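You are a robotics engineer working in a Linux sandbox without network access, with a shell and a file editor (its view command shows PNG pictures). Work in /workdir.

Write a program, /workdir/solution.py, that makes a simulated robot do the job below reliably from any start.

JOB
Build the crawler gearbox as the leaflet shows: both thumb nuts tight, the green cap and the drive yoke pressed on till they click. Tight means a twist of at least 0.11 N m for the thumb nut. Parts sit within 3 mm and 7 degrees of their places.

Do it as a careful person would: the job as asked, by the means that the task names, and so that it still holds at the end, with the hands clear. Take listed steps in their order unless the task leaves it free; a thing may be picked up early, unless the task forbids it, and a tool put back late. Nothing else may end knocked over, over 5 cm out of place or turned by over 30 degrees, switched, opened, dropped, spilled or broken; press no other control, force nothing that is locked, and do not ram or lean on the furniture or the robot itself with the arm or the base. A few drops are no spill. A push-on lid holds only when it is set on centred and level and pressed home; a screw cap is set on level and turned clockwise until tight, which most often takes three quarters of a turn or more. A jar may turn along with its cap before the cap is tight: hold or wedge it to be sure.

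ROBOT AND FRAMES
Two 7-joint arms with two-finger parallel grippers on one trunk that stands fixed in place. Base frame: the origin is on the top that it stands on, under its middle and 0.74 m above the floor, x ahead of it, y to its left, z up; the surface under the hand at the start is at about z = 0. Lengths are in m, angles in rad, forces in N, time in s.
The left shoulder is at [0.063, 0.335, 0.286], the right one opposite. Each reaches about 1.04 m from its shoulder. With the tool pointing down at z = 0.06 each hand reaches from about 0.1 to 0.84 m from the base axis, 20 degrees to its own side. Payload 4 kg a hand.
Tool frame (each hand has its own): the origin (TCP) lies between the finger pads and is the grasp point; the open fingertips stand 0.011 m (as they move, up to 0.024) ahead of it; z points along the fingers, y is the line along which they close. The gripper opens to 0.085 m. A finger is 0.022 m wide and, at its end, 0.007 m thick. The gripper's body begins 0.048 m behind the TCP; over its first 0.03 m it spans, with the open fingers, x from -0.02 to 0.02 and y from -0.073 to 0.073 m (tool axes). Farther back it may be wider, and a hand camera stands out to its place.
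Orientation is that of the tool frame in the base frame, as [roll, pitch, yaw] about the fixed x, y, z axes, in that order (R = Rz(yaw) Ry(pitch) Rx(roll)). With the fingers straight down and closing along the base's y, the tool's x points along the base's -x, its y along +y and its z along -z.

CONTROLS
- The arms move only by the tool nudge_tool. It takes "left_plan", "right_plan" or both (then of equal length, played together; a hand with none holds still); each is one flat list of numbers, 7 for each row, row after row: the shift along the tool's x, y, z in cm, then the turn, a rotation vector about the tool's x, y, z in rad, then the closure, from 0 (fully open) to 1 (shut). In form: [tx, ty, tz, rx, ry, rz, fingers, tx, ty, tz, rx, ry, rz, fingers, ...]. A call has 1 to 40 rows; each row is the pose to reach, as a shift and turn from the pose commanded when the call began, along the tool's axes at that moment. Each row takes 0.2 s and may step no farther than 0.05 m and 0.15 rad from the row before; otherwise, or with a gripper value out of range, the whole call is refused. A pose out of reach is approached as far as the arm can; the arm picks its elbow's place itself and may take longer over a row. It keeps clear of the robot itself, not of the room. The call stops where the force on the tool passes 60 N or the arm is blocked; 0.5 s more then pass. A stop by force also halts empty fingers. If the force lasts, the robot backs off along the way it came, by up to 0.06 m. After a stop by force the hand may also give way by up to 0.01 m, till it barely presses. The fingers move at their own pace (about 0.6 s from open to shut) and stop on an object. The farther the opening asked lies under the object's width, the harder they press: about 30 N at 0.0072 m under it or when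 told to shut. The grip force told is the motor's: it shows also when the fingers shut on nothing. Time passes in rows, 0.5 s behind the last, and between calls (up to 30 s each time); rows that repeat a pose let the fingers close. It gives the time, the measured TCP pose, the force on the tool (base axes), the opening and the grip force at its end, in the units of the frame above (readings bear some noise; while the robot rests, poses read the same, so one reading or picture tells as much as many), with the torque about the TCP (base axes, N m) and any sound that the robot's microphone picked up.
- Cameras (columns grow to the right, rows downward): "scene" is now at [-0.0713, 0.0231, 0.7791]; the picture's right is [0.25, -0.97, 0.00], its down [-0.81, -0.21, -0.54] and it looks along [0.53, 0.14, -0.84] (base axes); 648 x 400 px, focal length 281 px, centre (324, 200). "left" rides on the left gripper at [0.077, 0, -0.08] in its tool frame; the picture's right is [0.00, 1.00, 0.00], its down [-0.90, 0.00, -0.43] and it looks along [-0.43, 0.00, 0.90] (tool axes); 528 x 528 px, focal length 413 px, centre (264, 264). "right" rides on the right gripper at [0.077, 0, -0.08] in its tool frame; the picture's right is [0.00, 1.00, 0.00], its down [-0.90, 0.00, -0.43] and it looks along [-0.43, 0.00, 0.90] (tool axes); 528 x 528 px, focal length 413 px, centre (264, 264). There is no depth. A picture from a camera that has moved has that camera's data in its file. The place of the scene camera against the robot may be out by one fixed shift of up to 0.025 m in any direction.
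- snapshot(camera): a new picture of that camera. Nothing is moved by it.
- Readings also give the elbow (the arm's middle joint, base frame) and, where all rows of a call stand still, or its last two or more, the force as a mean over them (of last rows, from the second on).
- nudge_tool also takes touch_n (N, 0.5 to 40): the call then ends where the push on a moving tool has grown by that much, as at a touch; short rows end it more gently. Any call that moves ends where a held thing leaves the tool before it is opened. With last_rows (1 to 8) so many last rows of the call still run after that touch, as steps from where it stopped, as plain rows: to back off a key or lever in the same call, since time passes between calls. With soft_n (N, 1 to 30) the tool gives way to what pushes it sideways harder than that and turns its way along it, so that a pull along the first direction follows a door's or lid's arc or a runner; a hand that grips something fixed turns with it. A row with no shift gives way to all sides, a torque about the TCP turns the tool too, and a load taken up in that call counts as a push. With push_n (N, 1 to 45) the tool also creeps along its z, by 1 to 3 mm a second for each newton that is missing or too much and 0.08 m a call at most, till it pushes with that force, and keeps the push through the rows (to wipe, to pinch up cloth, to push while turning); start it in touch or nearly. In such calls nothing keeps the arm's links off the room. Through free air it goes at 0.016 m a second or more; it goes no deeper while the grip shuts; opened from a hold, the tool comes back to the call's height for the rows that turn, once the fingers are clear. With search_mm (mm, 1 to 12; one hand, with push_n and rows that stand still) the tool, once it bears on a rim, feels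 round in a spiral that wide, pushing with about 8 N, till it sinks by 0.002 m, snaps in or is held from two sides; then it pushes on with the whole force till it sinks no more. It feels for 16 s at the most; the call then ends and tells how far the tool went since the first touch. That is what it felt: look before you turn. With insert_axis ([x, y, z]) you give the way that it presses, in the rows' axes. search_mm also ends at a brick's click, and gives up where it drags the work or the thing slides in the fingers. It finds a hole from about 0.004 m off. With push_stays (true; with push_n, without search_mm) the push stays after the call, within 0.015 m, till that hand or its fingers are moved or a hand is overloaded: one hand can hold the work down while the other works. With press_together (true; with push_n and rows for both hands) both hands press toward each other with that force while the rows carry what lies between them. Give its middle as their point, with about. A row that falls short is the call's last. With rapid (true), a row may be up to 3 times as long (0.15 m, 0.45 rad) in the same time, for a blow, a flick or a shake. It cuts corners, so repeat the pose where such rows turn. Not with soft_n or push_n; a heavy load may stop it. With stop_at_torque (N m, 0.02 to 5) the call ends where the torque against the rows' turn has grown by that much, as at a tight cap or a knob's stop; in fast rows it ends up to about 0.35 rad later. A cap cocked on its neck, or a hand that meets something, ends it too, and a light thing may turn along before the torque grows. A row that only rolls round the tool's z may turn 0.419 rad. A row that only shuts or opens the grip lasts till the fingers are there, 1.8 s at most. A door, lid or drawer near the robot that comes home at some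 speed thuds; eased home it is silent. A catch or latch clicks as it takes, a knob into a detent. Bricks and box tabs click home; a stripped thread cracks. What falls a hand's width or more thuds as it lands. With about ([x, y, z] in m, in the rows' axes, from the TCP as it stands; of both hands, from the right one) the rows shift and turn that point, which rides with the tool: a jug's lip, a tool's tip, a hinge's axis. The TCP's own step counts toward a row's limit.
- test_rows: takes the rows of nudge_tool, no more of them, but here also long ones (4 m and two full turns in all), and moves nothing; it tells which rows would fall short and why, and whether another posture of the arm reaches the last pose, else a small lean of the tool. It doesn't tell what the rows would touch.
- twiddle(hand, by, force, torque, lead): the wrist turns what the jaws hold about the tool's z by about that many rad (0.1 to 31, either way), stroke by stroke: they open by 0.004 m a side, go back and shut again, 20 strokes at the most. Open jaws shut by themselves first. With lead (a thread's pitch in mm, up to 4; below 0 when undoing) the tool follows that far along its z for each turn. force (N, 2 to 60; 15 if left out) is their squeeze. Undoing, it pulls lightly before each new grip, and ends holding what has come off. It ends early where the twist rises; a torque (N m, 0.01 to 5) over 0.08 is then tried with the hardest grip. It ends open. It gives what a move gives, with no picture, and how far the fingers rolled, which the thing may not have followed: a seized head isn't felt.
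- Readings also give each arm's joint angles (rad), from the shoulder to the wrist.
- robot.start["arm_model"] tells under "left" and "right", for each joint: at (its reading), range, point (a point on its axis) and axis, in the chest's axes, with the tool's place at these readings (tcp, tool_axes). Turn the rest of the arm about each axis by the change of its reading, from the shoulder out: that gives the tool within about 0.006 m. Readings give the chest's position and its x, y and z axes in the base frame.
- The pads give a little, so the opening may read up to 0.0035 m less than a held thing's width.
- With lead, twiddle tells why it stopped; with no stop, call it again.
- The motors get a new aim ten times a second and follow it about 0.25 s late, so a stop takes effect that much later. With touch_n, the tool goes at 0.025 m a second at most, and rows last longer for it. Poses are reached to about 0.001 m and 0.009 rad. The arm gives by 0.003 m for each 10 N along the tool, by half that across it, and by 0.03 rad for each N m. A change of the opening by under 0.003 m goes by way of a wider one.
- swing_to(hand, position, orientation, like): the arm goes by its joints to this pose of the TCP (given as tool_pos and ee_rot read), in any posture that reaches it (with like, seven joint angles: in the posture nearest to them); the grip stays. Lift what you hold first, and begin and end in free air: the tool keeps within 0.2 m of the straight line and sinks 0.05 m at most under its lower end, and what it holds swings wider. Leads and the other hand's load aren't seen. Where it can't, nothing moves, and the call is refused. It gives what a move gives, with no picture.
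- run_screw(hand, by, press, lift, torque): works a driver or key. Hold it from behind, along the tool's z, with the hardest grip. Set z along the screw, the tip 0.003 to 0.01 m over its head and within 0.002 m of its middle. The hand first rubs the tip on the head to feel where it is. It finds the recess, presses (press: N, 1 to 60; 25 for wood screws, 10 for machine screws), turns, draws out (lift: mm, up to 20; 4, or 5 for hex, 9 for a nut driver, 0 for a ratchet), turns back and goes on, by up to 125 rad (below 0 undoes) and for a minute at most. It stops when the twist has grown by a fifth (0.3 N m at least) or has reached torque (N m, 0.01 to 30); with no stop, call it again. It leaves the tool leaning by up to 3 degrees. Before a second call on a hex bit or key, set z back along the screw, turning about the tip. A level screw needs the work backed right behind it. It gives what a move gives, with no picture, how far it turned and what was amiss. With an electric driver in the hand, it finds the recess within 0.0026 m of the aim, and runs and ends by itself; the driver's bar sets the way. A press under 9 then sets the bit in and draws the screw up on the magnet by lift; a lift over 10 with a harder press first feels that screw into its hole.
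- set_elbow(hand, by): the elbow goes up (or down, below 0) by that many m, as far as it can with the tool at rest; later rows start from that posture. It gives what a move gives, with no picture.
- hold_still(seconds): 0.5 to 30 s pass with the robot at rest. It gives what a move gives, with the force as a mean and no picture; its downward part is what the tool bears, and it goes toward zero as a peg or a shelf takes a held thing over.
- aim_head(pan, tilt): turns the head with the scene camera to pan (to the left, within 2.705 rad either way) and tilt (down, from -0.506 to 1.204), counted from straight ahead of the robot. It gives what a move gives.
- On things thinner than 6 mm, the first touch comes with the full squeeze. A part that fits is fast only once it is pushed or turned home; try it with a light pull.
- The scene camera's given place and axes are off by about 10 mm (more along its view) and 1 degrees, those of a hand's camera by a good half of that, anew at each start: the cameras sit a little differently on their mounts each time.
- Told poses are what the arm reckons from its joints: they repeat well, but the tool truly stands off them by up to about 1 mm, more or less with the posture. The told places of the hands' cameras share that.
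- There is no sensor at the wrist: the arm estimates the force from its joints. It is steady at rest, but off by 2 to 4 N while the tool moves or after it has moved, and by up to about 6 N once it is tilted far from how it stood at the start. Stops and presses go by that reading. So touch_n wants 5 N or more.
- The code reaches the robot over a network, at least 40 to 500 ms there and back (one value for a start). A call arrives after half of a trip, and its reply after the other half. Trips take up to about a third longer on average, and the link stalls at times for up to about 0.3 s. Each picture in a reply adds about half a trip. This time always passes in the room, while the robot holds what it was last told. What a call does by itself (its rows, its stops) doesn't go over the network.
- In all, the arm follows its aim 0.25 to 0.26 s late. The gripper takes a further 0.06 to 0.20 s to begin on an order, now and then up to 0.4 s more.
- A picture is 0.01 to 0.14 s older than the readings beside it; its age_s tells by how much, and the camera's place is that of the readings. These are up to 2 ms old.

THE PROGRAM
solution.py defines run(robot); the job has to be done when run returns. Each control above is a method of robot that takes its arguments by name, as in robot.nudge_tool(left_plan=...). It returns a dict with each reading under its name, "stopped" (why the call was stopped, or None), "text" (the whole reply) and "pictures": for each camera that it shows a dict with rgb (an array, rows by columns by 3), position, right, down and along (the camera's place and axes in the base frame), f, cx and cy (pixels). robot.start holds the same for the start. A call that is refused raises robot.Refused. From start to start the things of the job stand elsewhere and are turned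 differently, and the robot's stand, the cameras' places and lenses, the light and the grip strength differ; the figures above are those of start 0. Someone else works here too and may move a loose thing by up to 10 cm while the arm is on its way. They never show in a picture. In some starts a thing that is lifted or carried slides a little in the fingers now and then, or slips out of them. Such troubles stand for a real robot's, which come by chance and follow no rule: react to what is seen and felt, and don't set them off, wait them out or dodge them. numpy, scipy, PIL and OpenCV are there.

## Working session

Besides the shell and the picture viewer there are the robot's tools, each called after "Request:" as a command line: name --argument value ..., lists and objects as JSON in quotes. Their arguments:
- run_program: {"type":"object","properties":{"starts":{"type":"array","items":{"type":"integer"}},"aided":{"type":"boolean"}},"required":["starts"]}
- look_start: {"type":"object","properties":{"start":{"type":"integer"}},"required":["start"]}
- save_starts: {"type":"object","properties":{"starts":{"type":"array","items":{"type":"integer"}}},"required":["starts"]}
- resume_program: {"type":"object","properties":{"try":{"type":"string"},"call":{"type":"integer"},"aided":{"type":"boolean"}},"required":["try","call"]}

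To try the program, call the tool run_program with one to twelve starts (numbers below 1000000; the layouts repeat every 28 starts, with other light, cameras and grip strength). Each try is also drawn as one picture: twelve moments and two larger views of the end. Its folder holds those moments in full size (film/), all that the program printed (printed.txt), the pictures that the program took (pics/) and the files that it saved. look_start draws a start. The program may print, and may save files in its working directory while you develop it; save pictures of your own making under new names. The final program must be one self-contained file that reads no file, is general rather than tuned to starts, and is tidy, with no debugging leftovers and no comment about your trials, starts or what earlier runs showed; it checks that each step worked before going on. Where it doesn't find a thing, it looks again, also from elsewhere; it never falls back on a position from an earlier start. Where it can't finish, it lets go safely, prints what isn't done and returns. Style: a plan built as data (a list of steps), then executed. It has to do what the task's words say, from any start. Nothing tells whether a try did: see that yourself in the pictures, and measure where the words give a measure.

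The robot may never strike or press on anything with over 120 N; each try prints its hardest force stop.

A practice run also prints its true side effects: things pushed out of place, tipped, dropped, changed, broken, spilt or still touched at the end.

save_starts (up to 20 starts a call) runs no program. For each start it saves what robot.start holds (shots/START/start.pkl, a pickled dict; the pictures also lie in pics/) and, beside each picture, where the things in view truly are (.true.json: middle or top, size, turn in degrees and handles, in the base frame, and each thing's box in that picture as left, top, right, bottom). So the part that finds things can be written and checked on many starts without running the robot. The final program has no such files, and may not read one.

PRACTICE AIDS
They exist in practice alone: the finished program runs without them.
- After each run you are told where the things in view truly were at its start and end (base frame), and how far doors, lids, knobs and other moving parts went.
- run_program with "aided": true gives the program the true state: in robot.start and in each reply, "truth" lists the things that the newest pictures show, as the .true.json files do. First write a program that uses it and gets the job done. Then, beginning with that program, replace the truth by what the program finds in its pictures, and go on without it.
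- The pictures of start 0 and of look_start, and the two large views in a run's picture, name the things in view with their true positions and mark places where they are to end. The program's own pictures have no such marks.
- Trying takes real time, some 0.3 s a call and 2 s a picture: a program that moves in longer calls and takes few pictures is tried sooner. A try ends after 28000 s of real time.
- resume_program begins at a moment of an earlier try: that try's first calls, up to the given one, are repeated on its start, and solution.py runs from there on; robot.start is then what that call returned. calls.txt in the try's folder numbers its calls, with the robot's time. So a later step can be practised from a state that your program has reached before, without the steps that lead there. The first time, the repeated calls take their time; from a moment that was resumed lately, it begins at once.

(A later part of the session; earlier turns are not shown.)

```bash
cd /workdir; cat src/50_job* src/90_run*
```

```text
# ---------------------------------------------------------------------------
# Taking hold of a part
# ---------------------------------------------------------------------------

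LEANS = (-1.15, 0.66)


@dataclass(frozen=True)
class Approach:
    """How a part is taken: by which hand, how it is turned and opened, the direction that it
    comes from, and by how much it then leans on to tip the part toward the upright."""
    hand: Hand
    head: float
    lean: float
    opening: float
    out: np.ndarray
    turn: float

    def pose(self, part):
        """Upright parts get their usual grip. Else the pads cover as much of the part as they can
        while the fingertips stay off the ground, before and after the part is tipped."""
        kind, (_, low, top) = part.kind, part.kind.body[0]
        if not (part.astray or self.lean):
            return Pose(part.frame.at(kind.tip * UP), self.head).back(fingertip_lead(kind.width))
        line = part.frame.at(np.linspace(low, top, 9)[:, None] * MM * UP)
        pose = Pose(line[4], self.head, self.lean)
        line, corners = pose.frame.local(line), pose.frame.local(part.frame.at(kind.corners))
        x, z = np.mgrid[-12:12.1:1, -10:16.1:0.5].reshape(2, -1) * MM
        inside = np.minimum(HALF_PAD - np.abs(line[:, :1] - x), z - line[:, 2:])
        merit = inside.clip(0, 4 * MM).mean(axis=0) - 0.03 * np.hypot(x, z)
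        may_drop = 4 * MM if kind.width > 1.3 * kind.height else 0.0
        for lean, gap in ((self.lean, 1.5 * MM), (self.lean + self.turn, 1.5 * MM - may_drop)):
            up = Pose(ZERO, self.head, lean).frame.axes[2]
            merit -= (corners @ up).min() + gap > x * up[0] + z * up[2] - HALF_PAD * abs(up[0])
        best = merit.argmax()
        return pose.moved(pose.frame.axes @ (x[best], 0, z[best])).back(fingertip_lead(kind.width))


def approaches(part, hand):
    """The ways in which a hand might take a part, each with a cost that does not yet count room."""
    kind, axis = part.kind, part.frame.axes[:, 2]
    heads = part.frame.yaw + np.arange(0, 2 * np.pi, np.pi if kind is BRIDGE else np.pi / 12)
    leans = (0.0, 0.25, 0.45, 0.65) + (-0.3, -0.7, -1.0) * part.astray
    for head, lean, slack in itertools.product(heads, leans, (12 * MM, 6 * MM)):
        skew, tilt = abs(axis @ heading(head + QUARTER)), np.arctan2(axis @ heading(head), axis[2])
        out = UP if part.astray or kind.rest else turned(head, lean)[:, 2]
        for goal in (0.0, QUARTER, -QUARTER, np.pi) if part.astray else (0.0,):
            turn, left = wrap(goal - tilt), abs(np.sin(goal) if kind.reversible else goal / QUARTER)
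            if within(lean + turn, LEANS) and skew < (0.55 if kind.width > 1.3 * kind.height else 0.3):
                cost = (0.5 * abs(wrap(head - hand.along_base)) + 8 * abs(lean)
                        + (4 * abs(lean + turn) if part.astray else 7 * (lean > 0))
                        + 15 * skew + 30 * left + 4 * (slack < 10 * MM) + hand.parked * (0.5 + 3 * part.astray))
                yield cost, Approach(hand, head, lean, kind.width + slack, out, turn)


@dataclass
class Grasp:
    """A part in a hand: its frame in the tool's axes and, as it is seen, in the camera's."""
    part: Part
    approach: Approach
    hold: Frame
    seen: Frame = None

    @property
    def hand(self):
        return self.approach.hand

    @property
    def frame(self):
        return self.hand.tool.carrying(self.hold)

    @property
    def middle(self):
        return self.frame.at(self.part.kind.height / 2 * UP)

    @property
    def holds(self):
        return abs(self.hand.opening - self.part.kind.width) < 4.5 * MM

    def pose_for(self, place, head):
        """The tool's pose that has the part's foot, upright, at this place."""
        pose = Pose(ZERO, head)
        return pose.moved(place - pose.frame.at(self.hold.origin))

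    def pose_to_rest(self, place, head):
        """The tool's pose that has the part, tipped as was planned, resting on this place."""
        pose = Pose(ZERO, head, self.approach.lean + self.approach.turn)
        corners = pose.frame.carrying(self.hold).at(self.part.kind.corners)
        return pose.moved(place - np.append(corners[:, :2].mean(axis=0), corners[:, 2].min()))

    def head_for(self, yaw, period):
        """The hand's heading that gives the part this yaw."""
        return nearest(self.hand.pose.head + yaw - self.frame.yaw, period, self.hand.along_base)

    def watch(self):
        """Look whether the part is still held, and follow it where it has slid along the fingers."""
        view, kind = self.hand.look(), self.part.kind
        if not self.holds:
            raise Trouble(f"the {kind.name} has slipped out")
        if self.seen is None:
            frame, _ = fit([view], kind.edges + kind.marks, self.frame, shifts(AHEAD, LEFT), 1.5 * MM)
        else:
            frame, slides = view.told.carrying(self.seen), np.linspace(-6, 6, 49) * MM
            support = votes([view], kind.edges + kind.marks, frame, -slides[:, None] * UP)
            slide = slides[np.argmax(support * (1 - 0.03 * np.abs(slides) / MM))]
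            frame, self.hold = frame.moved(-slide * UP), self.hold.moved(slide * UP)
        self.seen = view.told.relative(frame)


# ---------------------------------------------------------------------------
# The job
# ---------------------------------------------------------------------------

CRUISE = 88 * MM
NUT_TORQUE = 0.18
TRIES = 12


class Job:
    def __init__(self, robot):
        self.bench = Bench(robot)
        self.table = self.bench.table
        self.troubles = Trouble, robot.Refused
        self.grasp, self.way_out = None, UP
        self.lost_at, self.tried = None, []

    def penalty(self, hand, pose):
        """What was tried before in this step is chosen less readily."""
        return sum(6 for other, old in self.tried if other is hand and abs(wrap(old.head - pose.head)) < 0.4
                   and apart(old.position, pose.position) < 0.02)

    # Fetching a part

    def choose_part(self, kind):
        """The part of this kind to take next. One that has gone missing is looked for first."""
        base = self.bench.hand.base.origin
        if self.lost_at is not None:
            self.bench.seek(kind, self.lost_at)
            self.lost_at = None
        if not self.table.listed(kind) and kind.rest:
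            self.table.loose.append(Part(kind, self.table.rest_of(kind)))
        if not self.table.listed(kind):
            self.bench.look_again()
        if not self.table.listed(kind):
            self.bench.seek(kind, base)
        if not self.table.listed(kind):
            raise Trouble(f"no {kind.name} is in sight")
        return min(self.table.listed(kind),
                   key=lambda part: (not part.examined, self.table.amid_clutter(part), apart(part.middle, base)))

    def choose_approach(self, part):
        """The best way to take a part: as upright as can be, within easy reach, with room to spare."""
        obstacles, least, best = self.table.obstacles(without=part), np.inf, None
        options = [option for hand in self.bench.hands for option in approaches(part, hand)]
        for cost, approach in sorted(options, key=lambda option: option[0]):
            if cost >= least:
                break
            hand, pose = approach.hand, approach.pose(part)
            above = pose.moved(0.1 * approach.out)
            way = [pose] + hand.line(pose, above, 0.012)
            postures = [hand.joints(step) for step in way]
            if None in postures:
                continue
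            spare = room(way, approach.opening, obstacles)
            cost += (12 - min(spare / MM, 12) + 10 * (spare < 1.5 * MM) + self.penalty(hand, pose)
                     + 3 * max(0, abs(postures[0][6]) - 2) + 8 * max(0, abs(postures[0][3] - 1.7) - 0.6))
            if spare > -1 * MM and cost < least and hand.gets_to(above, approach.opening, obstacles):
                least, best = cost, approach
        if best is None:
            self.lose(part)
            raise Trouble(f"there is no room to take the {part.kind.name}")
        self.tried.append((best.hand, best.pose(part)))
        return best

    def lose(self, part):
        """Strike a part off the list, so that it is looked for anew."""
        self.table.loose = [other for other in self.table.loose if other is not part]
        self.lost_at = part.middle

    def locate(self, part, approach):
        """Measure a part from straight above and from over its grasp; gives the approach to match."""
        kind, hand, known = part.kind, approach.hand, part.frame
        above = approach.pose(part).moved(0.1 * approach.out)
        beyond, obstacles = above.moved(-0.055 * heading(above.head)), self.table.obstacles()
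        fits = room([beyond], approach.opening, obstacles) > 15 * MM and hand.gets_to(beyond, approach.opening, obstacles)
        views = [self.bench.look_from(beyond if fits else above)]
        self.table.note(views[0])
        if part not in self.table.loose:
            self.lost_at = known.origin if self.table.lacks(kind) else None
        if part not in self.table.listed(kind) or apart(known.origin, part.frame.origin) > 8 * MM:
            raise Trouble(f"the {kind.name} is not where it was")
        motions = shifts(AHEAD, LEFT) + (shifts(UP) + turns(0.08, UP) if kind is BRIDGE else [])
        part.frame, _ = fit(views, kind.edges, part.frame, motions, 3 * MM if part.examined else 8 * MM)
        if kind is BRIDGE:
            part.frame = right_way_round(views, kind.edges, part.frame)
            approach = replace(approach, head=nearest(part.frame.yaw, np.pi, approach.head))
        hand.glide(above)
        hand.swing(approach.pose(part).moved(0.045 * approach.out))
        views.append(hand.look())
        part.frame, _ = fit(views, kind.edges, part.frame, motions)
        self.shares = [fit([view], kind.edges, part.frame, shifts(AHEAD, LEFT), 0)[1] for view in views]
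        if (min(self.shares) < 0.25 or np.mean(self.shares) < 0.45) and not part.examined:
            self.lose(part)
            raise Trouble(f"the {kind.name} is not seen clearly")
        if kind is YOKE:
            part.frame = find_prongs(views, part.frame)
        return approach

    def pick(self, part):
        kind, approach = part.kind, self.choose_approach(part)
        hand = approach.hand
        self.bench.use(hand)
        hand.grip(approach.opening)
        if part.astray:
            self.bench.go(approach.pose(part).moved(0.1 * approach.out))
        else:
            self.way_out = approach.out
            approach = self.locate(part, approach)
        pose = approach.pose(part)
        hand.glide(pose.moved(0.03 * approach.out))
        allowed = (2.5 if part.astray or approach.lean else 1) * MM
        if all(hand.feel(pose, step) > allowed for step in (4 * MM, 1.5 * MM)):
            self.lose(part)
            raise Trouble(f"the fingers touched something beside the {kind.name}")
        hand.grip(0)
        hold = hand.tool.relative(part.frame)
        grasp = Grasp(part, approach, hold.moved(-hand.tool.local(part.middle)[1] * LEFT))
        if not grasp.holds:
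            self.lose(part)
            hand.grip(approach.opening)
            raise Trouble(f"the fingers did not close on the {kind.name}")
        self.table.loose.remove(part)
        self.grasp = grasp
        if not (part.astray or approach.lean):
            grasp.watch()
        self.lift()

    def lift(self):
        grasp = self.grasp
        bottom = grasp.frame.at(grasp.part.kind.corners)[:, 2].min()
        height = grasp.hand.aim.position[2] - bottom + CRUISE
        grasp.hand.rise(self.way_out, max(height, 0.15) if grasp.approach.turn else height)
        self.way_out = UP

    def resting_poses(self):
        """Poses that put the held part down, best first: the bridge on its stand, any other part on
        a free spot from which it can be taken next."""
        grasp, hand, kind = self.grasp, self.grasp.hand, self.grasp.part.kind
        if kind is BRIDGE:
            stand = self.table.rest_of(BRIDGE)
            yield grasp.pose_to_rest(stand.origin, grasp.head_for(stand.yaw, np.pi))
            return
        obstacles = self.table.obstacles()
        spots = self.table.cells[::3, ::3].reshape(-1, 3)
        free = obstacles.query(spots + 10 * MM * UP)[0] - kind.reach
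        costs = (np.linalg.norm(spots[:, :2] - grasp.frame.origin[:2], axis=1) + 8 * np.maximum(0.035 - free, 0)
                 + 2 * np.maximum(np.linalg.norm(spots[:, :2] - np.clip(spots[:, :2], *OPEN_ZONE), axis=1) - 0.06, 0))
        axis = grasp.pose_to_rest(ZERO, 0.0).frame.carrying(grasp.hold).axes[:, 2]
        next_lean = 0.0 if abs(axis[0]) < 0.7 else 0.55 if axis[0] > 0 or kind.reversible else -1.0
        for index in [index for index in np.argsort(costs) if free[index] > 12 * MM and costs[index] < 0.6]:
            for turn in sorted(np.arange(-5, 7) * np.pi / 6, key=abs):
                pose = grasp.pose_to_rest(spots[index], hand.aim.head + turn)
                again = Pose(spots[index], pose.head, next_lean).back(0.03)
                way, next_way = ([end.moved(z * UP) for z in (0.0, 0.05, 0.1)] for end in (pose, again))
                if (all(map(hand.at_ease, way)) and any(all(map(other.at_ease, next_way)) for other in self.bench.hands)
                        and room(way + next_way, kind.width + 12 * MM, obstacles) > 12 * MM
                        and not self.penalty(hand, pose)):
                    yield pose

    def set_down(self):
        """Put the held part down by feel, tipped as was planned."""
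        grasp, hand, kind = self.grasp, self.grasp.hand, self.grasp.part.kind
        obstacles = self.table.obstacles()
        for pose in itertools.chain(itertools.islice(self.resting_poses(), 60), [grasp.approach.pose(grasp.part)]):
            above = pose.at_height(max(hand.aim.position[2], pose.position[2] + CRUISE))
            if hand.route(hand.aim, above, hand.opening, obstacles):
                break
        self.tried.append((hand, pose))
        self.bench.go(above)
        hand.glide(pose.moved(12 * MM * UP))
        hand.feel(pose.moved(-4 * MM * UP), step=1.5 * MM)
        if not grasp.holds:
            raise Trouble(f"the {kind.name} has slipped out")
        upward = grasp.frame.axes[2, 2]
        if (abs(upward) if kind.reversible else upward) > 0.9:
            foot = np.append(grasp.middle[:2], kind.rest * (kind is BRIDGE))
            self.table.loose.append(Part(kind, Frame(foot, turned(grasp.frame.yaw))))
        else:
            self.lost_at = grasp.middle
        self.let_go()

    def let_go(self):
        hand, self.grasp = self.grasp.hand, None
        hand.grip(hand.opening + 8 * MM if hand.closure == 1 else hand.opening)
        hand.rise(UP, max(ABOVE_PARTS, hand.aim.position[2] + 0.03))

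    # Building a part in

    def insert(self, step):
        """Bring the held part over its pin or pocket and feel it down, searching where it sticks."""
        grasp, hand = self.grasp, self.grasp.hand
        periods = {BRIDGE: 2 * np.pi, YOKE: np.pi}
        head = grasp.head_for(hand.base.yaw, periods[step.kind]) if step.kind in periods else hand.along_base
        self.bench.go(grasp.pose_for(hand.base.at([step.x, 0, CRUISE]), head))
        if step.mouth + 8 * MM < CRUISE:
            hand.glide(grasp.pose_for(hand.base.at([step.x, 0, step.mouth + 8 * MM]), head))
            hand.swing(hand.aim)
        allowed = step.mouth - step.seat - 3 * MM if step.fastening else 1.9 * MM
        hand.clicked = False
        for move in ("feel", "search") * 3 + ("feel",):
            grasp.watch()
            if self.height_above(step) < allowed:
                return
            if move == "feel":
                hand.feel(hand.aim.moved(-(self.height_above(step) + 2 * MM) * UP))
            else:
                hand.play([hand.aim] * 3, push_n=10, search_mm=3)
            if self.height_above(step) < allowed and grasp.holds:
                return
        raise Trouble(f"the {step.name} does not go on")

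    def height_above(self, step):
        return self.grasp.hand.base.local(self.grasp.frame.origin)[2] - step.seat

    def snap_on(self, step):
        """Press ever harder till the part clicks. One that then resists a light pull is on, too."""
        hand = self.grasp.hand
        for force in (10, 15, 15, 20, 25):
            if not hand.clicked:
                hand.play([hand.aim] * 8, push_n=force)
        if not hand.clicked:
            hand.glide(hand.pose.back(0.5 * MM))
            if hand.feel(hand.aim.moved(8 * MM * UP), step=0.5 * MM) < 2 * MM:
                raise Trouble(f"the {step.name} does not click")

    def screw_down(self, step):
        """Turn the nut till the torque stops it, and a further try does not turn it on."""
        hand, stopped = self.grasp.hand, False
        for _ in range(8):
            stopped_before, (stopped, rolled) = stopped, hand.twiddle(25.0, NUT_TORQUE)
            if stopped and stopped_before and rolled < 1.5:
                return
        raise Trouble(f"the {step.name} does not get tight")

    def accept(self, step):
        """Tell from two views whether the part sits in its place; if so, count it as built in."""
        hand = self.bench.hand
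        seat = Frame(hand.base.at([step.x, 0, step.seat]), hand.base.axes)
        views = self.bench.inspect(hand)
        frame = find_seated(views, step.kind, seat)
        if frame is None:
            return False
        self.lost_at = None
        if seat.local(frame.origin)[2] > 1.7 * MM and not step.fastening:
            self.table.loose.append(Part(step.kind, frame, examined=True))
            raise Trouble(f"the {step.name} sits too high")
        self.table.built.append(Part(step.kind, seat))
        self.bench.remember(views)
        return True

    def attempt(self, step):
        """One go at a step; tells whether it is done. A part that cannot be taken upright is first
        set down where it can."""
        seat = self.bench.hand.base.at([step.x, 0, step.seat])
        fell_on_seat = self.lost_at is not None and apart(self.lost_at, seat) < 15 * MM
        if fell_on_seat and not step.fastening and self.accept(step):
            return True
        self.pick(self.choose_part(step.kind))
        if self.grasp.part.astray or self.grasp.approach.lean:
            self.set_down()
            return False
        self.insert(step)
        if step.fastening:
            {"snap": self.snap_on, "screw": self.screw_down}[step.fastening](step)
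        self.let_go()
        if not self.accept(step):
            self.lost_at = seat
            raise Trouble(f"the {step.name} does not sit in its place")
        return True

    def recover(self):
        """Put down what is held or note where it was lost, and bring the hand up."""
        hand, grasp = self.bench.hand, self.grasp
        hand.play([hand.aim] * 3)
        if grasp and grasp.holds:
            self.lift()
            self.set_down()
            return
        if grasp:
            part, self.grasp = grasp.part, None
            hand.grip(part.kind.width + 8 * MM)
            if part.kind.rest and not part.astray and apart(grasp.frame.origin, part.frame.origin) < 15 * MM:
                self.table.loose.append(replace(part, examined=False))
            else:
                self.lost_at = grasp.middle
        hand.rise(self.way_out, ABOVE_PARTS)
        self.way_out = UP

    def persist(self, name, action):
        """Repeat an action till it tells that it is done, clearing up after each trouble."""
        self.tried, troubled = [], False
        for _ in range(TRIES):
            try:
                if troubled:
                    self.recover()
                troubled = False
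                if action():
                    return True
            except self.troubles as trouble:
                print(f"{name}: {trouble}")
                troubled = True
        return False

    def prepare(self):
        self.bench.survey()
        return True

    def withdraw(self):
        self.recover()
        for hand in sorted(self.bench.hands, key=lambda hand: hand is not self.bench.hand):
            hand.park(self.table.obstacles())
        return True


def run(robot):
    job = Job(robot)
    steps = list(PLAN)
    if job.persist("looking over the table", job.prepare):
        while steps and job.persist(steps[0].name, partial(job.attempt, steps[0])):
            steps.pop(0)
    job.persist("withdrawing the hands", job.withdraw)
    print("Not done: " + ", ".join(step.name for step in steps) if steps else "The gearbox is built.")
```

```bash
cd /workdir; cat src/20_vision* src/25_find*
```

```text
# ---------------------------------------------------------------------------
# Pictures
# ---------------------------------------------------------------------------

class View:
    """A hand camera's picture, with the camera's place corrected by the hand's mount."""

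    def __init__(self, picture, mount):
        self.rgb = picture["rgb"]
        self.image = cv2.GaussianBlur(self.rgb.astype(np.float32), (0, 0), 0.6)
        self.focal = picture["f"]
        self.centre = np.array([picture["cx"], picture["cy"]]) - 0.5
        axes = np.stack([picture["right"], picture["down"], picture["along"]], axis=1)
        self.told = Frame(np.array(picture["position"], float), Rotation.from_matrix(axes).as_matrix())
        self.set_mount(mount)

    def set_mount(self, mount):
        self.eye = self.told.at(mount[:3])
        self.axes = self.told.axes @ Rotation.from_rotvec(mount[3:]).as_matrix()

    def project(self, points):
        local = (points - self.eye) @ self.axes
        return self.centre + self.focal * local[..., :2] / np.maximum(local[..., 2:], 1e-3)

    def on_level(self, pixels, z):
        """The points at height z that are seen at these pixels."""
        flat = (np.asarray(pixels, float) - self.centre) / self.focal
        rays = np.concatenate([flat, np.ones_like(flat[..., :1])], axis=-1) @ self.axes.T
        return self.eye + rays * (z - self.eye[2]) / np.minimum(rays[..., 2:], -1e-3)

    def shows(self, pixels, border=3):
        size = np.array(self.rgb.shape[1::-1])
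        return np.all((pixels >= border) & (pixels < size - 1 - border), axis=-1)

    def lookup(self, layer, pixels):
        """A layer's values at these pixels; zero outside the picture."""
        seen = self.shows(pixels, 0)
        columns, rows = np.moveaxis(np.rint(pixels * seen[..., None]).astype(int), -1, 0)
        return layer[rows, columns] * seen

    def sample(self, pixels):
        flat = pixels.reshape(-1, pixels.shape[-2], 2).astype(np.float32)
        values = cv2.remap(self.image, flat, None, cv2.INTER_CUBIC, borderMode=cv2.BORDER_REPLICATE)
        return values.reshape(pixels.shape[:-1] + (3,))

    @cached_property
    def tones(self):
        """Redness, blueness and lightness of each pixel, as log ratios to the table's own."""
        logs = np.log(cv2.GaussianBlur(self.image, (0, 0), 0.7) + 4)
        red, blue, light = logs[..., 0] - logs[..., 1], logs[..., 2] - logs[..., 1], logs[..., 1]
        table = ((red > -0.3) & (red < -0.03) & (blue > -0.2) & (blue < 0.12)
                 & (red + 0.6 * blue < -0.075) & (light > 3.8))
        if table.sum() < 500:
            table = np.ones_like(table)
        return tuple(tone - np.median(tone[table]) for tone in (red, blue, light))

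    @cached_property
    def bare_table(self):
        red, blue, light = self.tones
        return (np.hypot(red, blue) < 0.06) & (light > -1.0)


# ---------------------------------------------------------------------------
# Fitting a known shape to the edges in pictures
# ---------------------------------------------------------------------------

def trace(edge, eye):
    """Points along an edge with outward normals and tangents, all in the part's own frame."""
    centre, radius = np.array([edge.x, edge.y, edge.z]) * MM, edge.radius * MM
    if edge.arc == "line":
        points = centre + np.linspace(-radius, radius, 6)[:, None] * LEFT
        return points[:, None], np.tile(AHEAD, (6, 1)), np.tile(LEFT, (6, 1))
    toward = bearing_of(eye - centre)
    grazing = np.arccos(min(1.0, radius / max(apart(eye, centre), 1e-6)))
    if edge.arc == "wall":
        count = 14 if grazing > 1.0 else 0
        rise = np.tile(np.linspace(0, (edge.top - edge.z) * MM, count), 2)
        normals = heading(toward + np.repeat([grazing, -grazing], count))
        points = centre + radius * normals + rise[:, None] * UP
        return points[:, None], normals, np.tile(UP, (2 * count, 1))
    count = edge.teeth or 40
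    angles = np.arange(count) * 2 * np.pi / count
    near = np.abs(wrap(angles - toward)) < grazing
    angles = angles[{"all": near | ~near, "near": near, "far": ~near}[edge.arc]]
    across = np.linspace(-np.pi, np.pi, 9) / count if edge.teeth else np.zeros(1)
    return centre + radius * heading(angles[:, None] + across), heading(angles), heading(angles + QUARTER)


def sight(view, edge, frame):
    """The points of an edge that lie in a view, and the outward direction in the picture at each."""
    points, normals, tangents = trace(edge, frame.local(view.eye))
    points = frame.at(points)
    middle = points[:, points.shape[1] // 2]
    pixels = view.project(middle)
    along = view.project(middle + 1e-4 * tangents @ frame.axes.T) - pixels
    outward = np.stack([along[:, 1], -along[:, 0]], axis=1)
    outward /= np.linalg.norm(outward, axis=1, keepdims=True) + 1e-12
    away = view.project(middle + 1e-4 * normals @ frame.axes.T) - pixels
    outward *= np.sign((away * outward).sum(axis=1, keepdims=True))
    seen = view.shows(pixels)
    return points[seen], outward[seen]


def slopes_at(view, edge, pixels, outward):
    """The picture's slope across an edge, for each of its points and each of the places tried.
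    Of a toothed edge the tips count."""
    inner, outer = (view.sample(pixels + side * outward[:, None, None]) for side in (-0.5, 0.5))
    if edge.tone is None:
        return np.linalg.norm(inner[:, 0] - outer[:, 0], axis=-1) / 1.7
    return (inner @ np.float32(edge.tone)).max(axis=1) - (outer @ np.float32(edge.tone)).max(axis=1)


def sightings_of(views, edges, frame):
    found = [(view, edge, *sight(view, edge, frame)) for view in views for edge in edges]
    return [item for item in found if len(item[2])]


def votes(views, edges, frame, moves):
    """How well the edges meet those in the views, for each of these shifts of their frame."""
    total = np.zeros(len(moves))
    for view, edge, points, outward in sightings_of(views, edges, frame):
        slopes = slopes_at(view, edge, view.project(points[:, :, None] + moves), outward)
        total += np.sqrt(np.clip(slopes, 0, 40)).sum(axis=0)
    return total


def fit(views, edges, frame, motions, span=3 * MM):
    """Move a shape by the given motions till its edges lie on those in the views. The first
    two motions are searched over the span. Gives its frame and the share of edge points met."""
    motions = np.array(motions, float)
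    if span:
        pixel = min(np.linalg.norm(view.eye - frame.origin) / view.focal for view in views)
        searched = motions[:2, :3]
        moves = np.array(list(itertools.product(spread(-span, span, pixel), repeat=len(searched)))) @ searched
        frame = frame.moved(moves[votes(views, edges, frame, moves).argmax()])

    share = 0.0
    for reach, scale in ((3, 1.5), (2.5, 1.0), (2, 0.6), (2, 0.4), (2, 0.4)):
        offsets, rates, slopes = np.arange(-reach, reach + 0.1, 0.5), [], []
        for view, edge, points, outward in sightings_of(views, edges, frame):
            middle = points[:, points.shape[1] // 2]
            nudged = [middle + 1e-5 * (m[:3] + np.cross(m[3:], middle - frame.origin)) for m in motions]
            rates += list(1e5 * ((view.project(np.array(nudged)) - view.project(middle)) * outward).sum(axis=2).T)
            pixels = view.project(points)[:, :, None] + outward[:, None, None] * offsets[:, None]
            slopes += list(slopes_at(view, edge, pixels, outward))
        if len(rates) < 8:
            return frame, 0.0
        rates, slopes = np.array(rates), np.array(slopes)
        rows, peak = np.arange(len(slopes)), slopes[:, 1:-1].argmax(axis=1) + 1
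        before, top, after = (slopes[rows, peak + i] for i in (-1, 0, 1))
        real = (top >= before) & (top >= after) & (top > 2.0)
        misses = offsets[peak] + 0.25 * (before - after) / np.minimum(before - 2 * top + after, -1e-6)
        misses = np.where(real, misses, 0.0)
        weights = real * np.clip(top / 8, 0, 1) / (1 + (misses / scale) ** 2)
        normal = rates.T @ (rates * weights[:, None]) + np.eye(len(motions)) / (2 * MM) ** 2
        twist = np.linalg.solve(normal, rates.T @ (weights * misses)) @ motions
        frame = Frame(frame.origin + twist[:3], Rotation.from_rotvec(twist[3:]).as_matrix() @ frame.axes)
        share = np.mean(real & (np.abs(misses) < 0.9))
    return frame, share


def shifts(*directions):
    return [np.concatenate([direction, ZERO]) for direction in directions]


def turns(lever, *axes):
    """Turns, scaled so that one unit of each moves a point at the lever's distance by one unit."""
    return [np.concatenate([ZERO, axis / lever]) for axis in axes]


# ---------------------------------------------------------------------------
# Finding things from afar
# ---------------------------------------------------------------------------

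def blobs(view, mask, thinnest=2):
    """The mask's connected regions that lie wholly in the picture, each with its convex hull."""
    mask = cv2.morphologyEx(mask.astype(np.uint8), cv2.MORPH_CLOSE, np.ones((3, 3), np.uint8))
    mask = ndimage.binary_opening(mask, np.ones((thinnest, thinnest)))
    count, labels, stats, _ = cv2.connectedComponentsWithStats(mask.astype(np.uint8))
    for label in range(1, count):
        x, y, width, height, area = stats[label]
        if area >= 40 and view.shows(np.array([[x, y], [x + width, y + height]]), 1).all():
            region = labels == label
            yield region, cv2.convexHull(cv2.findNonZero(region.astype(np.uint8)))[:, 0]


def find_loose(view):
    """The loose parts that a view shows standing on the bare table."""
    red, blue, light = view.tones
    vivid = (np.abs(red) > 0.22) | (blue < -0.3)
    regions = list(blobs(view, vivid))
    regions += [blob for blob in blobs(view, ~view.bare_table) if vivid[blob[0]].mean() < 0.08]
    found = []
    for region, hull in regions:
        moments, sides = cv2.moments(hull), cv2.minAreaRect(hull)[1]
        area = moments["m00"] + cv2.arcLength(hull, True) / 2
        if moments["m00"] < 20 or region.sum() < 0.4 * area or max(sides) > 2.2 * min(sides):
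            continue
        pixel = np.array([moments["m10"], moments["m01"]]) / moments["m00"]
        ray = view.on_level(pixel, 8 * MM) - view.eye
        depth, distance = ray @ view.axes[:, 2], np.linalg.norm(ray)
        if ray[2] > -0.55 * distance:
            continue
        width = 2 * np.sqrt(area / np.pi * depth / distance) * depth / view.focal / MM
        middle = view.lookup(red, pixel + np.linspace(0.1, 0.6, 6)[:, None, None] * (hull - pixel)).mean()
        looks = (*(np.median(tone[region]) for tone in (red, blue, light)), width, middle)
        alike = [Part(kind, Frame(view.on_level(pixel, max(7 * MM, 0.55 * kind.height)) * (1, 1, 0), np.eye(3)),
                      clarity=(ray[2] / distance) ** 2 / distance)
                 for kind in LOOSE_KINDS if all(map(within, looks, astuple(kind.patch)))]
        if alike:
            part = max(alike, key=lambda part: fit([view], part.kind.edges, part.frame, shifts(AHEAD, LEFT))[1])
            around = view.project(part.frame.at((part.kind.width / 2 + 12 * MM) * CIRCLE))
            if view.lookup(view.bare_table, around).mean() > 0.45:
                found.append(part)
    return found


def slab_around(points, length, width):
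    """The frame of the level slab that these points outline, or None if it is not of this size."""
    (x, y), sides, angle = cv2.minAreaRect(np.float32(points[:, :2] / MM))
    if within(max(sides) - length / MM, (-10, 22)) and within(min(sides) - width / MM, (-6, 12)):
        yaw = np.radians(angle) + (0 if sides[0] > sides[1] else QUARTER)
        return Frame(np.array([x, y, 0.0]) * MM, turned(yaw))
    return None


def right_way_round(views, edges, frame):
    """A plate's frame, turned end for end if its middle ring lies the other way."""
    middle_ring = [edge for edge in edges if edge.x == MIDDLE / MM]
    ways = frame, Frame(frame.origin, turned(frame.yaw + np.pi))
    return max(ways, key=lambda way: fit(views, middle_ring, way, shifts(AHEAD, LEFT), 0)[1])


def find_plate(view, edges, feet, z, width):
    """The frame of the blue plate of this width, turned the way that its rings lie, or None.
    Its foot is tried at these heights, and its outline lies z above that."""
    hulls = [hull for _, hull in blobs(view, BRIDGE.patch.matches(view), thinnest=5)]
    both_ways = [edge for edge in edges if edge.x != MIDDLE / MM]
    best, found = 0.4, None
    for foot, hull in itertools.product(feet, hulls):
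        if best < 0.7 and (slab := slab_around(view.on_level(hull, foot + z), 190 * MM, width)):
            frame = slab.moved(foot * UP)
            for span in (6 * MM, 4 * MM, 3 * MM):
                frame, share = fit([view], both_ways, frame, shifts(AHEAD, LEFT, UP) + turns(0.08, UP), span)
            if share > best:
                best, found = share, frame
    return found and right_way_round([view], edges, found)


def find_base(view):
    return find_plate(view, BASE_EDGES, np.array([0, 7, -7, 14, -14]) * MM, 12 * MM, 60 * MM)


def find_bridge(view):
    frame = find_plate(view, BRIDGE.edges, [BRIDGE.rest], 4 * MM, BRIDGE.width)
    return [Part(BRIDGE, frame)] if frame else []


def seen_as(look, views, places):
    """Which of the places have this look in any of the views."""
    return np.any([view.lookup(look(view), view.project(places)) for view in views], axis=0)


def find_rack(views):
    """The frame of the grey slab that stands free on the table, pieced together from all views."""
    places = table_grid(2 * MM) + 4 * MM * UP
    bare = seen_as(attrgetter("bare_table"), views, places)
    labels, count = ndimage.label(ndimage.binary_opening(seen_as(RACK.matches, views, places) & ~bare, np.ones((7, 7))))
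    for label in range(1, count + 1):
        rack = slab_around(places[labels == label], 141 * MM, 43 * MM)
        near, far = (ndimage.binary_dilation(labels == label, iterations=cells) for cells in (3, 7))
        if rack and bare[far & ~near].mean() > 0.7:
            return rack
    raise Trouble("the shafts' rack is not seen")


def find_shafts(views, rack):
    """The shafts in the rack's sockets: the brass one, and of the others the dark one is short."""
    found = []
    for x in SOCKETS:
        place = rack.at([x, 0, LONG_SHAFT.rest])
        column = place + np.linspace(25 * MM, 42 * MM, 9)[:, None] * UP
        clear = [view for view in views if view.shows(view.project(column)).all()
                 and seen_as(RACK.matches, [view], place + 14 * MM * CIRCLE).mean() > 0.5]
        if not clear:
            raise Trouble("the shafts are not seen")
        view = min(clear, key=lambda view: apart(view.eye, place))
        tones = [np.median(view.lookup(tone, view.project(column))) for tone in view.tones]
        found.append((tones, Frame(place, np.eye(3))))
    brass, *others = sorted(found, key=lambda item: item[0][1])
    dark, silver = sorted(others, key=lambda item: item[0][2])
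    return [Part(OUTPUT_SHAFT, brass[1]), Part(SHORT_SHAFT, dark[1]), Part(LONG_SHAFT, silver[1])]


def find_prongs(views, frame):
    """The yoke's frame, turned so that its x runs from prong to prong."""
    ways = [Frame(frame.origin, turned(yaw)) for yaw in np.radians(np.arange(0, 180, 3))]
    frame = max(ways, key=lambda way: votes(views, PRONGS, way, np.zeros((1, 3)))[0])
    return fit(views, YOKE.edges + PRONGS, frame, shifts(AHEAD, LEFT) + turns(8 * MM, UP), 0)[0]


def find_seated(views, kind, seat):
    """The frame of a part that the views show in this seat, by its edges and its colour, or None."""
    frame, share = fit(views, kind.edges, seat, shifts(AHEAD, LEFT, UP), 2 * MM)
    radius, _, top = kind.body[0]
    face = frame.at(top * MM * UP + np.linspace(0.5, 0.9, 5)[:, None, None] * radius * MM * CIRCLE)
    coloured = np.mean([view.lookup(kind.patch.matches(view), view.project(face)) for view in views])
    find_seated.last = (frame.origin - seat.origin)[2], share, coloured
    return frame if share > 0.4 and coloured > 0.3 and np.linalg.norm(frame.origin - seat.origin) < 3.5 * MM else None


def screw_sightings(view, base):
    """The base's screws that show clearly in a view, as their places on the base and pixels."""
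    base, _ = fit([view], BASE_EDGES, base, shifts(AHEAD, LEFT, UP) + turns(0.08, UP), 2 * MM)
    for screw in SCREWS:
        frame, share = fit([view], [screw], base, shifts(AHEAD, LEFT), 1 * MM)
        place = np.array([screw.x, screw.y, screw.z]) * MM
        pixel = view.project(frame.at(place))
        if share > 0.7 and view.shows(pixel, 12):
            yield view, place, pixel


def calibrate(sightings, base):
    """The camera's mount and the base's frame that explain all sightings of the base's screws."""
    views = {view for view, _, _ in sightings}
    if len(views) < 3 or len(sightings) < 14:
        raise Trouble("the base's screws are not seen well enough")

    def misses(values):
        frame = Frame(values[6:9], turned(values[9]))
        for view in views:
            view.set_mount(values[:6])
        priors = [values[:3] / (20 * MM), values[3:6] / 0.03, [values[8] / (0.5 * MM)]]
        return np.concatenate([view.project(frame.at(place)) - pixel for view, place, pixel in sightings] + priors)

    guess = np.concatenate([np.zeros(6), base.origin, [base.yaw]])
    result = least_squares(misses, guess, loss="soft_l1", f_scale=0.5, x_scale=0.01)
    if np.median(np.abs(result.fun)) > 0.6:
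        raise Trouble("the views of the base do not agree")
    return result.x[:6], Frame(result.x[6:9], turned(result.x[9]))
```

```bash
cd /workdir; cat src/27_strays*; cat sm.py lg.sh sub.py
```

```text
# ---------------------------------------------------------------------------
# Finding a part that has fallen and lies anyhow
# ---------------------------------------------------------------------------

@dataclass
class Novelty:
    """What is new in a view, and where known things may hide more of it."""
    view: View
    region: np.ndarray
    hidden: np.ndarray
    corner: np.ndarray = field(default_factory=lambda: np.zeros(2, int))

    @classmethod
    def besides(cls, view, known):
        """Whatever a view shows besides the bare table and these points."""
        pixels = view.project(known)
        columns, rows = np.rint(pixels[view.shows(pixels, 0)]).astype(int).T
        free = np.ones(view.bare_table.shape, np.uint8)
        free[rows, columns] = 0
        hidden = cv2.distanceTransform(free, cv2.DIST_L2, 3) < 3.5 * MM * view.focal / view.eye[2]
        return cls(view, ~view.bare_table & ~hidden, hidden)

    @classmethod
    def since(cls, view, earlier, known):
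        """Whatever has come into a view, besides these points, since an earlier view from nearly
        the same place: the pixels whose tones lie outside those that were around them."""
        pixels = np.indices(view.bare_table.shape)[::-1].transpose(1, 2, 0)
        pixels = earlier.project(view.on_level(pixels, 25 * MM))
        changed = np.zeros_like(view.bare_table)
        for now, before, allowed in zip(view.tones, earlier.tones, (0.06, 0.07, 0.55)):
            low, high = (earlier.lookup(limit(before, np.ones((3, 3))), pixels) for limit in (cv2.erode, cv2.dilate))
            changed |= np.maximum(low - now, now - high) > allowed + 0.15 * np.abs(now)
        novelty = cls.besides(view, known)
        return replace(novelty, region=novelty.region & changed & earlier.shows(pixels))

    def pieces(self, kind):
        """The regions whose size and colour may be this kind of part's, each with its middle."""
        length, width, thickness = np.sort(np.ptp(kind.corners, axis=0))[::-1]
        coloured = kind.patch.matches(self.view)
        for region, hull in blobs(self.view, self.region, thinnest=3):
            middle = hull.mean(axis=0)
            pixel = (self.view.on_level(middle, 20 * MM) - self.view.eye) @ self.view.axes[:, 2] / self.view.focal
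            fits = within(region.sum() * pixel ** 2, (0.3 * width * thickness, 3.5 * length * width))
            if fits and coloured[region].mean() > 0.12:
                yield region, middle

    def around(self, kind, place):
        """The piece of it that may belong to a part at about this place, or None."""
        spot, scale = self.view.project(place), self.view.focal / np.linalg.norm(place - self.view.eye)
        regions = [region for region, middle in self.pieces(kind) if apart(middle, spot) < (kind.reach + 0.012) * scale]
        if not regions:
            return None
        region = ndimage.binary_fill_holes(ndimage.binary_closing(np.any(regions, axis=0), np.ones((5, 5))))
        middle, half = np.array(ndimage.center_of_mass(region)[::-1]), 2 * kind.reach * scale + 8
        low, high = np.maximum(middle - half, 0).astype(int), (middle + half).astype(int)
        window = np.s_[low[1]:high[1], low[0]:high[0]]
        return Novelty(self.view, region[window], (self.hidden | kind.patch.matches(self.view))[window], low)

    @property
    def middle(self):
        return self.corner + ndimage.center_of_mass(self.region)[::-1]

    def overlap(self, kind, frame):
        """The share that this region and the part's outline have in common."""
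        drawn = np.zeros(self.region.shape, np.uint8)
        for hull in kind.hulls:
            pixels = 16 * (self.view.project(frame.at(hull)) - self.corner)
            cv2.fillConvexPoly(drawn, cv2.convexHull(pixels.astype(np.int32)), 1, shift=4)
        drawn = drawn.view(bool)
        return np.count_nonzero(drawn & self.region) / np.count_nonzero(self.region | drawn & ~self.hidden)


def places_of(kind, novelties):
    """Where the pieces that may be such a part lie: at the height at which other views agree."""
    for novelty in novelties:
        for _, middle in novelty.pieces(kind):
            ray = novelty.view.on_level(middle, spread(4 * MM, 84 * MM)[:, None])
            support = sum(other.view.lookup(other.region, other.view.project(ray)).astype(int)
                          for other in novelties if other is not novelty)
            yield np.median(ray[support == support.max()], axis=0) if support.any() else ray[2]


def meeting_point(novelties):
    """The point nearest to the lines of sight through the regions' middles."""
    normal, right = np.zeros((3, 3)), np.zeros(3)
    for novelty in novelties:
        ray = novelty.view.on_level(novelty.middle, 0.0) - novelty.view.eye
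        across = np.eye(3) - np.outer(ray, ray) / (ray @ ray)
        normal, right = normal + across, right + across @ novelty.view.eye
    return np.linalg.lstsq(normal, right, rcond=None)[0]


def find_by_edges(kind, novelties, views):
    """The part, more or less upright, whose edges show where the views have something new, or None."""
    novelty = max(novelties, key=lambda novelty: novelty.region.sum())
    ray = novelty.view.on_level(novelty.middle, kind.height / 2 + spread(0, 76 * MM, 2 * MM)[:, None])
    feet = (ray[:, None] + block(ZERO, 6 * MM, 6 * MM, 0)).reshape(-1, 3) - kind.height / 2 * UP
    frame = Frame(feet[0], np.eye(3))
    frame = frame.moved(feet[votes(views, kind.edges, frame, feet - feet[0]).argmax()] - feet[0])
    upright, share = fit(views, kind.edges, frame, shifts(AHEAD, LEFT, UP))
    frame, motions = upright, shifts(AHEAD, LEFT, UP) + turns(kind.width / 2, AHEAD, LEFT)
    for _ in range(3):
        frame, tilted_share = fit(views, kind.edges, frame, motions, 0)
    astray = tilted_share > share + 0.12
    if not astray:
        frame = upright.moved(-upright.origin[2] * UP * (abs(upright.origin[2]) < 2.5 * MM))
    if max(share, tilted_share) > 0.6 and frame.origin[2] > -1 * MM and novelty.overlap(kind, frame) > 0.5:
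        return Part(kind, frame, astray=astray, examined=True)
    return None


def climb(score, values, steps):
    """Change one value at a time, by ever smaller steps, while the score grows."""
    best, steps = score(values), np.diag(steps)[np.nonzero(steps)]
    for scale in (1, 0.5, 0.25, 0.12):
        start = None
        while best != start:
            start = best
            for step in np.concatenate([steps, -steps]) * scale:
                if (value := score(values + step)) > best:
                    best, values = value, values + step
    return best, values


def find_by_outline(kind, novelties, views):
    """The part whose outline explains what is new in several views, or None. Poses in which a
    part can rest, on an end or on its side, and most of all on the table, are preferred."""
    def frame_of(values, grounded):
        axes = turned(*values[3:])
        frame = Frame(values[:3] - kind.height / 2 * axes[:, 2], axes)
        return frame.moved(-grounded * frame.at(kind.corners)[:, 2].min() * UP)

    def overlap(values, grounded):
        frame = frame_of(values, grounded)
        return np.mean([novelty.overlap(kind, frame) for novelty in novelties])

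    middle, options = meeting_point(novelties), []
    guesses = [(tilt, True, grounded) for tilt in (0, QUARTER, np.pi) for grounded in (True, False)]
    guesses += [(tilt, False, False) for tilt in (0.4, 1.0, np.pi - 1.0, np.pi - 0.4)]
    for tilt, resting, grounded in guesses:
        if tilt > QUARTER and kind.reversible or tilt > 0.4 and kind is BRIDGE:
            continue
        score = partial(overlap, grounded=grounded)
        start = max((np.append(middle, [yaw, tilt]) for yaw in np.arange(24) * np.pi / 12), key=score)
        steps = np.array([2 * MM, 2 * MM, 2 * MM * (not grounded), 0.2, 0.2 * (not resting)])
        for half_turn in (0, np.pi):
            share, values = climb(score, start + (0, 0, 0, half_turn, 0), steps)
            options.append((share + 0.02 * resting + 0.03 * grounded, grounded, values))
    share, grounded, values = max(options, key=lambda option: option[0])
    if share < 0.6:
        return None
    frame = frame_of(values, grounded)
    if kind.signs:
        moves = np.array(list(itertools.product((-0.6, 0, 0.6), (-0.6, 0, 0.6), spread(-1.5, 1.5, 0.3)))) * MM
        ways = frame, frame_of(values * (1, 1, 1, 1, -1) + (0, 0, 0, np.pi, np.pi), grounded)
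        frame = max(ways, key=lambda way: votes(views, kind.signs, way, moves @ way.axes.T).max())
    stands = grounded and frame.axes[2, 2] > 0.999 and kind is not BRIDGE
    return Part(kind, frame, astray=not stands, examined=True)


def find_stray(kind, novelties, views):
    """A fallen part. Edges tell best where it is, but not which end is up where both look alike."""
    by_edges = novelties and len(views) > 1 and not (kind.signs or kind.rest) and find_by_edges(kind, novelties, views)
    return by_edges or (find_by_outline(kind, novelties, views) if len(novelties) > 1 else None)


import sys,re
# compact summary: troubles, drops, seeks, odd checks
for r in sys.argv[1:]:
    out=[];step='-';said=None
    for l in open(f'runs/{r}/log.txt').read().split('\n'):
        t=None;l=re.sub(r' +',' ',l).replace('[ ','[').replace(' ]',']');w=l.split()
        z=lambda s:re.sub(r'\.\d*','',s)
        if l.startswith('STEP'): step=w[1]
        elif l.startswith('survey') and '{}' not in l: t=l[:120]
        elif l.startswith(' approach') and ('lean 0.00' not in l or 'turn 0.00' not in l or 'slack 6' in l): t='A'+l[l.index(']')+1:].replace(' head ',' h').replace(' lean ',' l').replace(' turn ',' t').replace(' slack ',' s').replace(' call ',' #').replace('left','L').replace('right','R')
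        elif l.startswith(' located') and min(map(float,w[-2:]))<.45: t='loc %s %s/%s'%(w[1],w[-2],w[-1])
        elif l.startswith(' watch') and abs(float(w[3]))>.6: t='slide %s %s'%(w[1],w[3])
        elif l.startswith(' ELBOW') and int(w[2])>125: t='E'+w[1][0]+w[2]
        elif 'search_mm' in l: t='S'
        elif 'heard' in l and 'snap' not in l: t='<'+l.split('heard')[1][2:8]+'>'
        elif l.startswith(' LOST'): t='LOST'+z(l[l.index('from')+4:l.index(' to ')])
        elif l.startswith(' DROP'): t=z(l[1:])
        elif l.startswith(' seek'): t='seek '+w[-1]
        elif l.startswith(' examined'): t='ex '+w[1]+(z(l[l.index('['):l.index(']')+1])+'-' if 'None' in l else ' '+z(l[l.rindex('['):l.rindex(']')+1])+l[l.rindex(']')+1:].replace(' tilt ',' t').replace(' yaw ',' y').replace(' astray ',' a'))
        elif l.startswith(' set_down'): t='put'+z(l[9:l.index(']')+1])+l[l.index(']')+1:].replace(' head ',' h').replace(' lean ',' l')
        elif l.startswith(' check') and (abs(float(w[3]))>1.5 or float(w[5])<.45 or float(w[8])<.3): t='chk %s %s/%s/%s'%(w[1],w[3],w[5],w[8])
        elif l.startswith('!!'): t='!'+l.split(': ',1)[-1].replace('the ','')[:60]
        elif l.startswith('END') or l.startswith('FAILED') or 'Error' in l: t=l[:90]
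        if t:
            if said!=step: out.append('\n  %s:'%step);said=step
            out.append(t+';')
    print('==',r,' '.join(out)[:int(__import__('os').environ.get('W',2500))])
#!/bin/bash
grep -v "^  File\|^    [a-z~^_(]" /workdir/runs/$1/log.txt | cut -c1-${2:-260}
def sub(p,*pairs):
    p='/workdir/src/'+p;s=open(p).read()
    for a,b in zip(pairs[::2],pairs[1::2]):
        assert a in s,(p,a);s=s.replace(a,b)
    open(p,'w').write(s)
```

```bash
cd /workdir; ls runs | tail -30; ls runs/024_start34 | grep -v "^v[0-9]" | head -50; sed -n 808,818p runs/024_start34/calls.txt | cut -c1-420; ./lg.sh 024_start34 | tail -22
```

```text
021_start10
021_start11
021_start12
021_start2
021_start4
021_start5
021_start6
021_start7
021_start8
021_start9
022_start10
022_start4
022_start5
022_start8
023_start0
023_start1
023_start13
023_start3
023_start7
023_start9
024_start29
024_start30
024_start31
024_start32
024_start33
024_start34
024_start35
024_start37
024_start39
024_start41
calls.txt
ex109.pkl
ex112.pkl
ex147.pkl
ex157.pkl
ex170.pkl
ex180.pkl
ex193.pkl
ex199.pkl
ex216.pkl
ex226.pkl
ex239.pkl
ex249.pkl
ex262.pkl
ex272.pkl
ex285.pkl
ex295.pkl
ex308.pkl
ex318.pkl
ex331.pkl
film
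film.png
log.txt
pics
printed.txt
solution.py
state00.pkl
state01.pkl
state02.pkl
state03.pkl
state04.pkl
state05.pkl
state06.pkl
state07.pkl
state08.pkl
state09.pkl
state10.pkl
state11.pkl
state12.pkl
state13.pkl
state14.pkl
808 1289.1 s nudge_tool
809 1290.2 s nudge_tool
810 1290.3 s snapshot
811 1292.8 s nudge_tool
812 1295.8 s nudge_tool
813 1297.2 s set_elbow
814 1299.5 s nudge_tool
815 1300.7 s nudge_tool
816 1302.1 s nudge_tool
817 1304.2 s nudge_tool
818 1305.5 s set_elbow
  #2221 nudge_tool {} t3773 [ 332.7 -119.8  329.9] F [1.0, -0.3, -1.5] M [-0.06, 0.3, -0.01] w85.1 stops so far: 1
  #2222 nudge_tool {} t3776 [ 336.3 -119.7  329.6] F [-0.7, -1.0, 2.5] M [-0.07, -0.12, -0.18] w85.1 stops so far: 1
  #2223 nudge_tool {} t3779 [ 340.2 -120.2  329.8] F [0.3, 0.4, -0.7] M [-0.12, 0.22, 0.05] w85.1 stops so far: 1
  #2224 swing_to {} t3780 [ 340.2 -120.1  329.9] F [0.8, 0.7, -1.0] M [-0.18, 0.26, 0.04] w85.1 stops so far: 1
  #2225 nudge_tool {} t3781 [ 340.2 -120.2  329.7] F [0.7, 0.6, -1.0] M [-0.2, 0.24, -0.01] w85.1 stops so far: 1
  #2227 nudge_tool {} t3784 [ 340.2 -192.4  330.2] F [-0.3, 1.5, -2.3] M [-0.34, 0.06, 0.0] w85.1 stops so far: 1
  #2228 nudge_tool {} t3787 [ 340.1 -264.4  330.3] F [-0.4, 0.2, -1.6] M [0.04, -0.04, 0.09] w85.1 stops so far: 1
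  #2229 nudge_tool {} t3789 [ 339.9 -299.8  329.7] F [0.2, 1.3, -1.0] M [-0.37, 0.12, -0.01] w85.1 stops so far: 1
  #2230 nudge_tool {} t3790 [ 339.9 -299.6  329.8] F [0.0, 1.5, -0.9] M [-0.35, 0.09, 0.03] w85.1 stops so far: 1
  #2232 nudge_tool {} t3793 [ 247.5 -238.5  330.5] F [0.9, 1.1, -1.4] M [-0.35, 0.19, 0.07] w85.1 stops so far: 1
  #2233 nudge_tool {} t3795 [ 219.7 -219.8  329.8] F [0.7, -1.3, -0.5] M [0.15, 0.03, 0.16] w85.1 stops so far: 1
  #2234 nudge_tool {} t3796 [ 219.8 -219.8  329.7] F [0.8, -1.3, -0.8] M [0.14, 0.01, 0.19] w85.1 stops so far: 1
  #2236 nudge_tool {} t3798 [199.8 -19.4 330.2] F [1.2, 1.4, -1.2] M [-0.16, 0.29, 0.09] w85.1 stops so far: 1
  #2237 nudge_tool {} t3799 [200.  -19.8 330.4] F [1.3, 1.3, -1.0] M [-0.12, 0.23, 0.09] w85.1 stops so far: 1
.aim.position[2])))
                ~~~~~~~~~^^^^^^^^^^^^^^^^^^^^^^^^
                      ~~~~~~~~~~~~~~~~~~~~~^^^^^^^^^^^^^^^^^^^^^^^^^^^^^^^
                              ^^^^^^^^^^^^^^^^^^^^^^^^^^^^^^^^^^^^
RuntimeError: dev time limit

left [499.5 330.7 599.8] -0.0 -0.6 [0.047, -0.03, 0.051, 1.108, -0.002, 1.464, 0.009]
right [200.  -19.8 330.4] 0.3 0.0 [0.553, 0.122, -0.665, 1.682, 0.079, 1.368, -0.935]
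```

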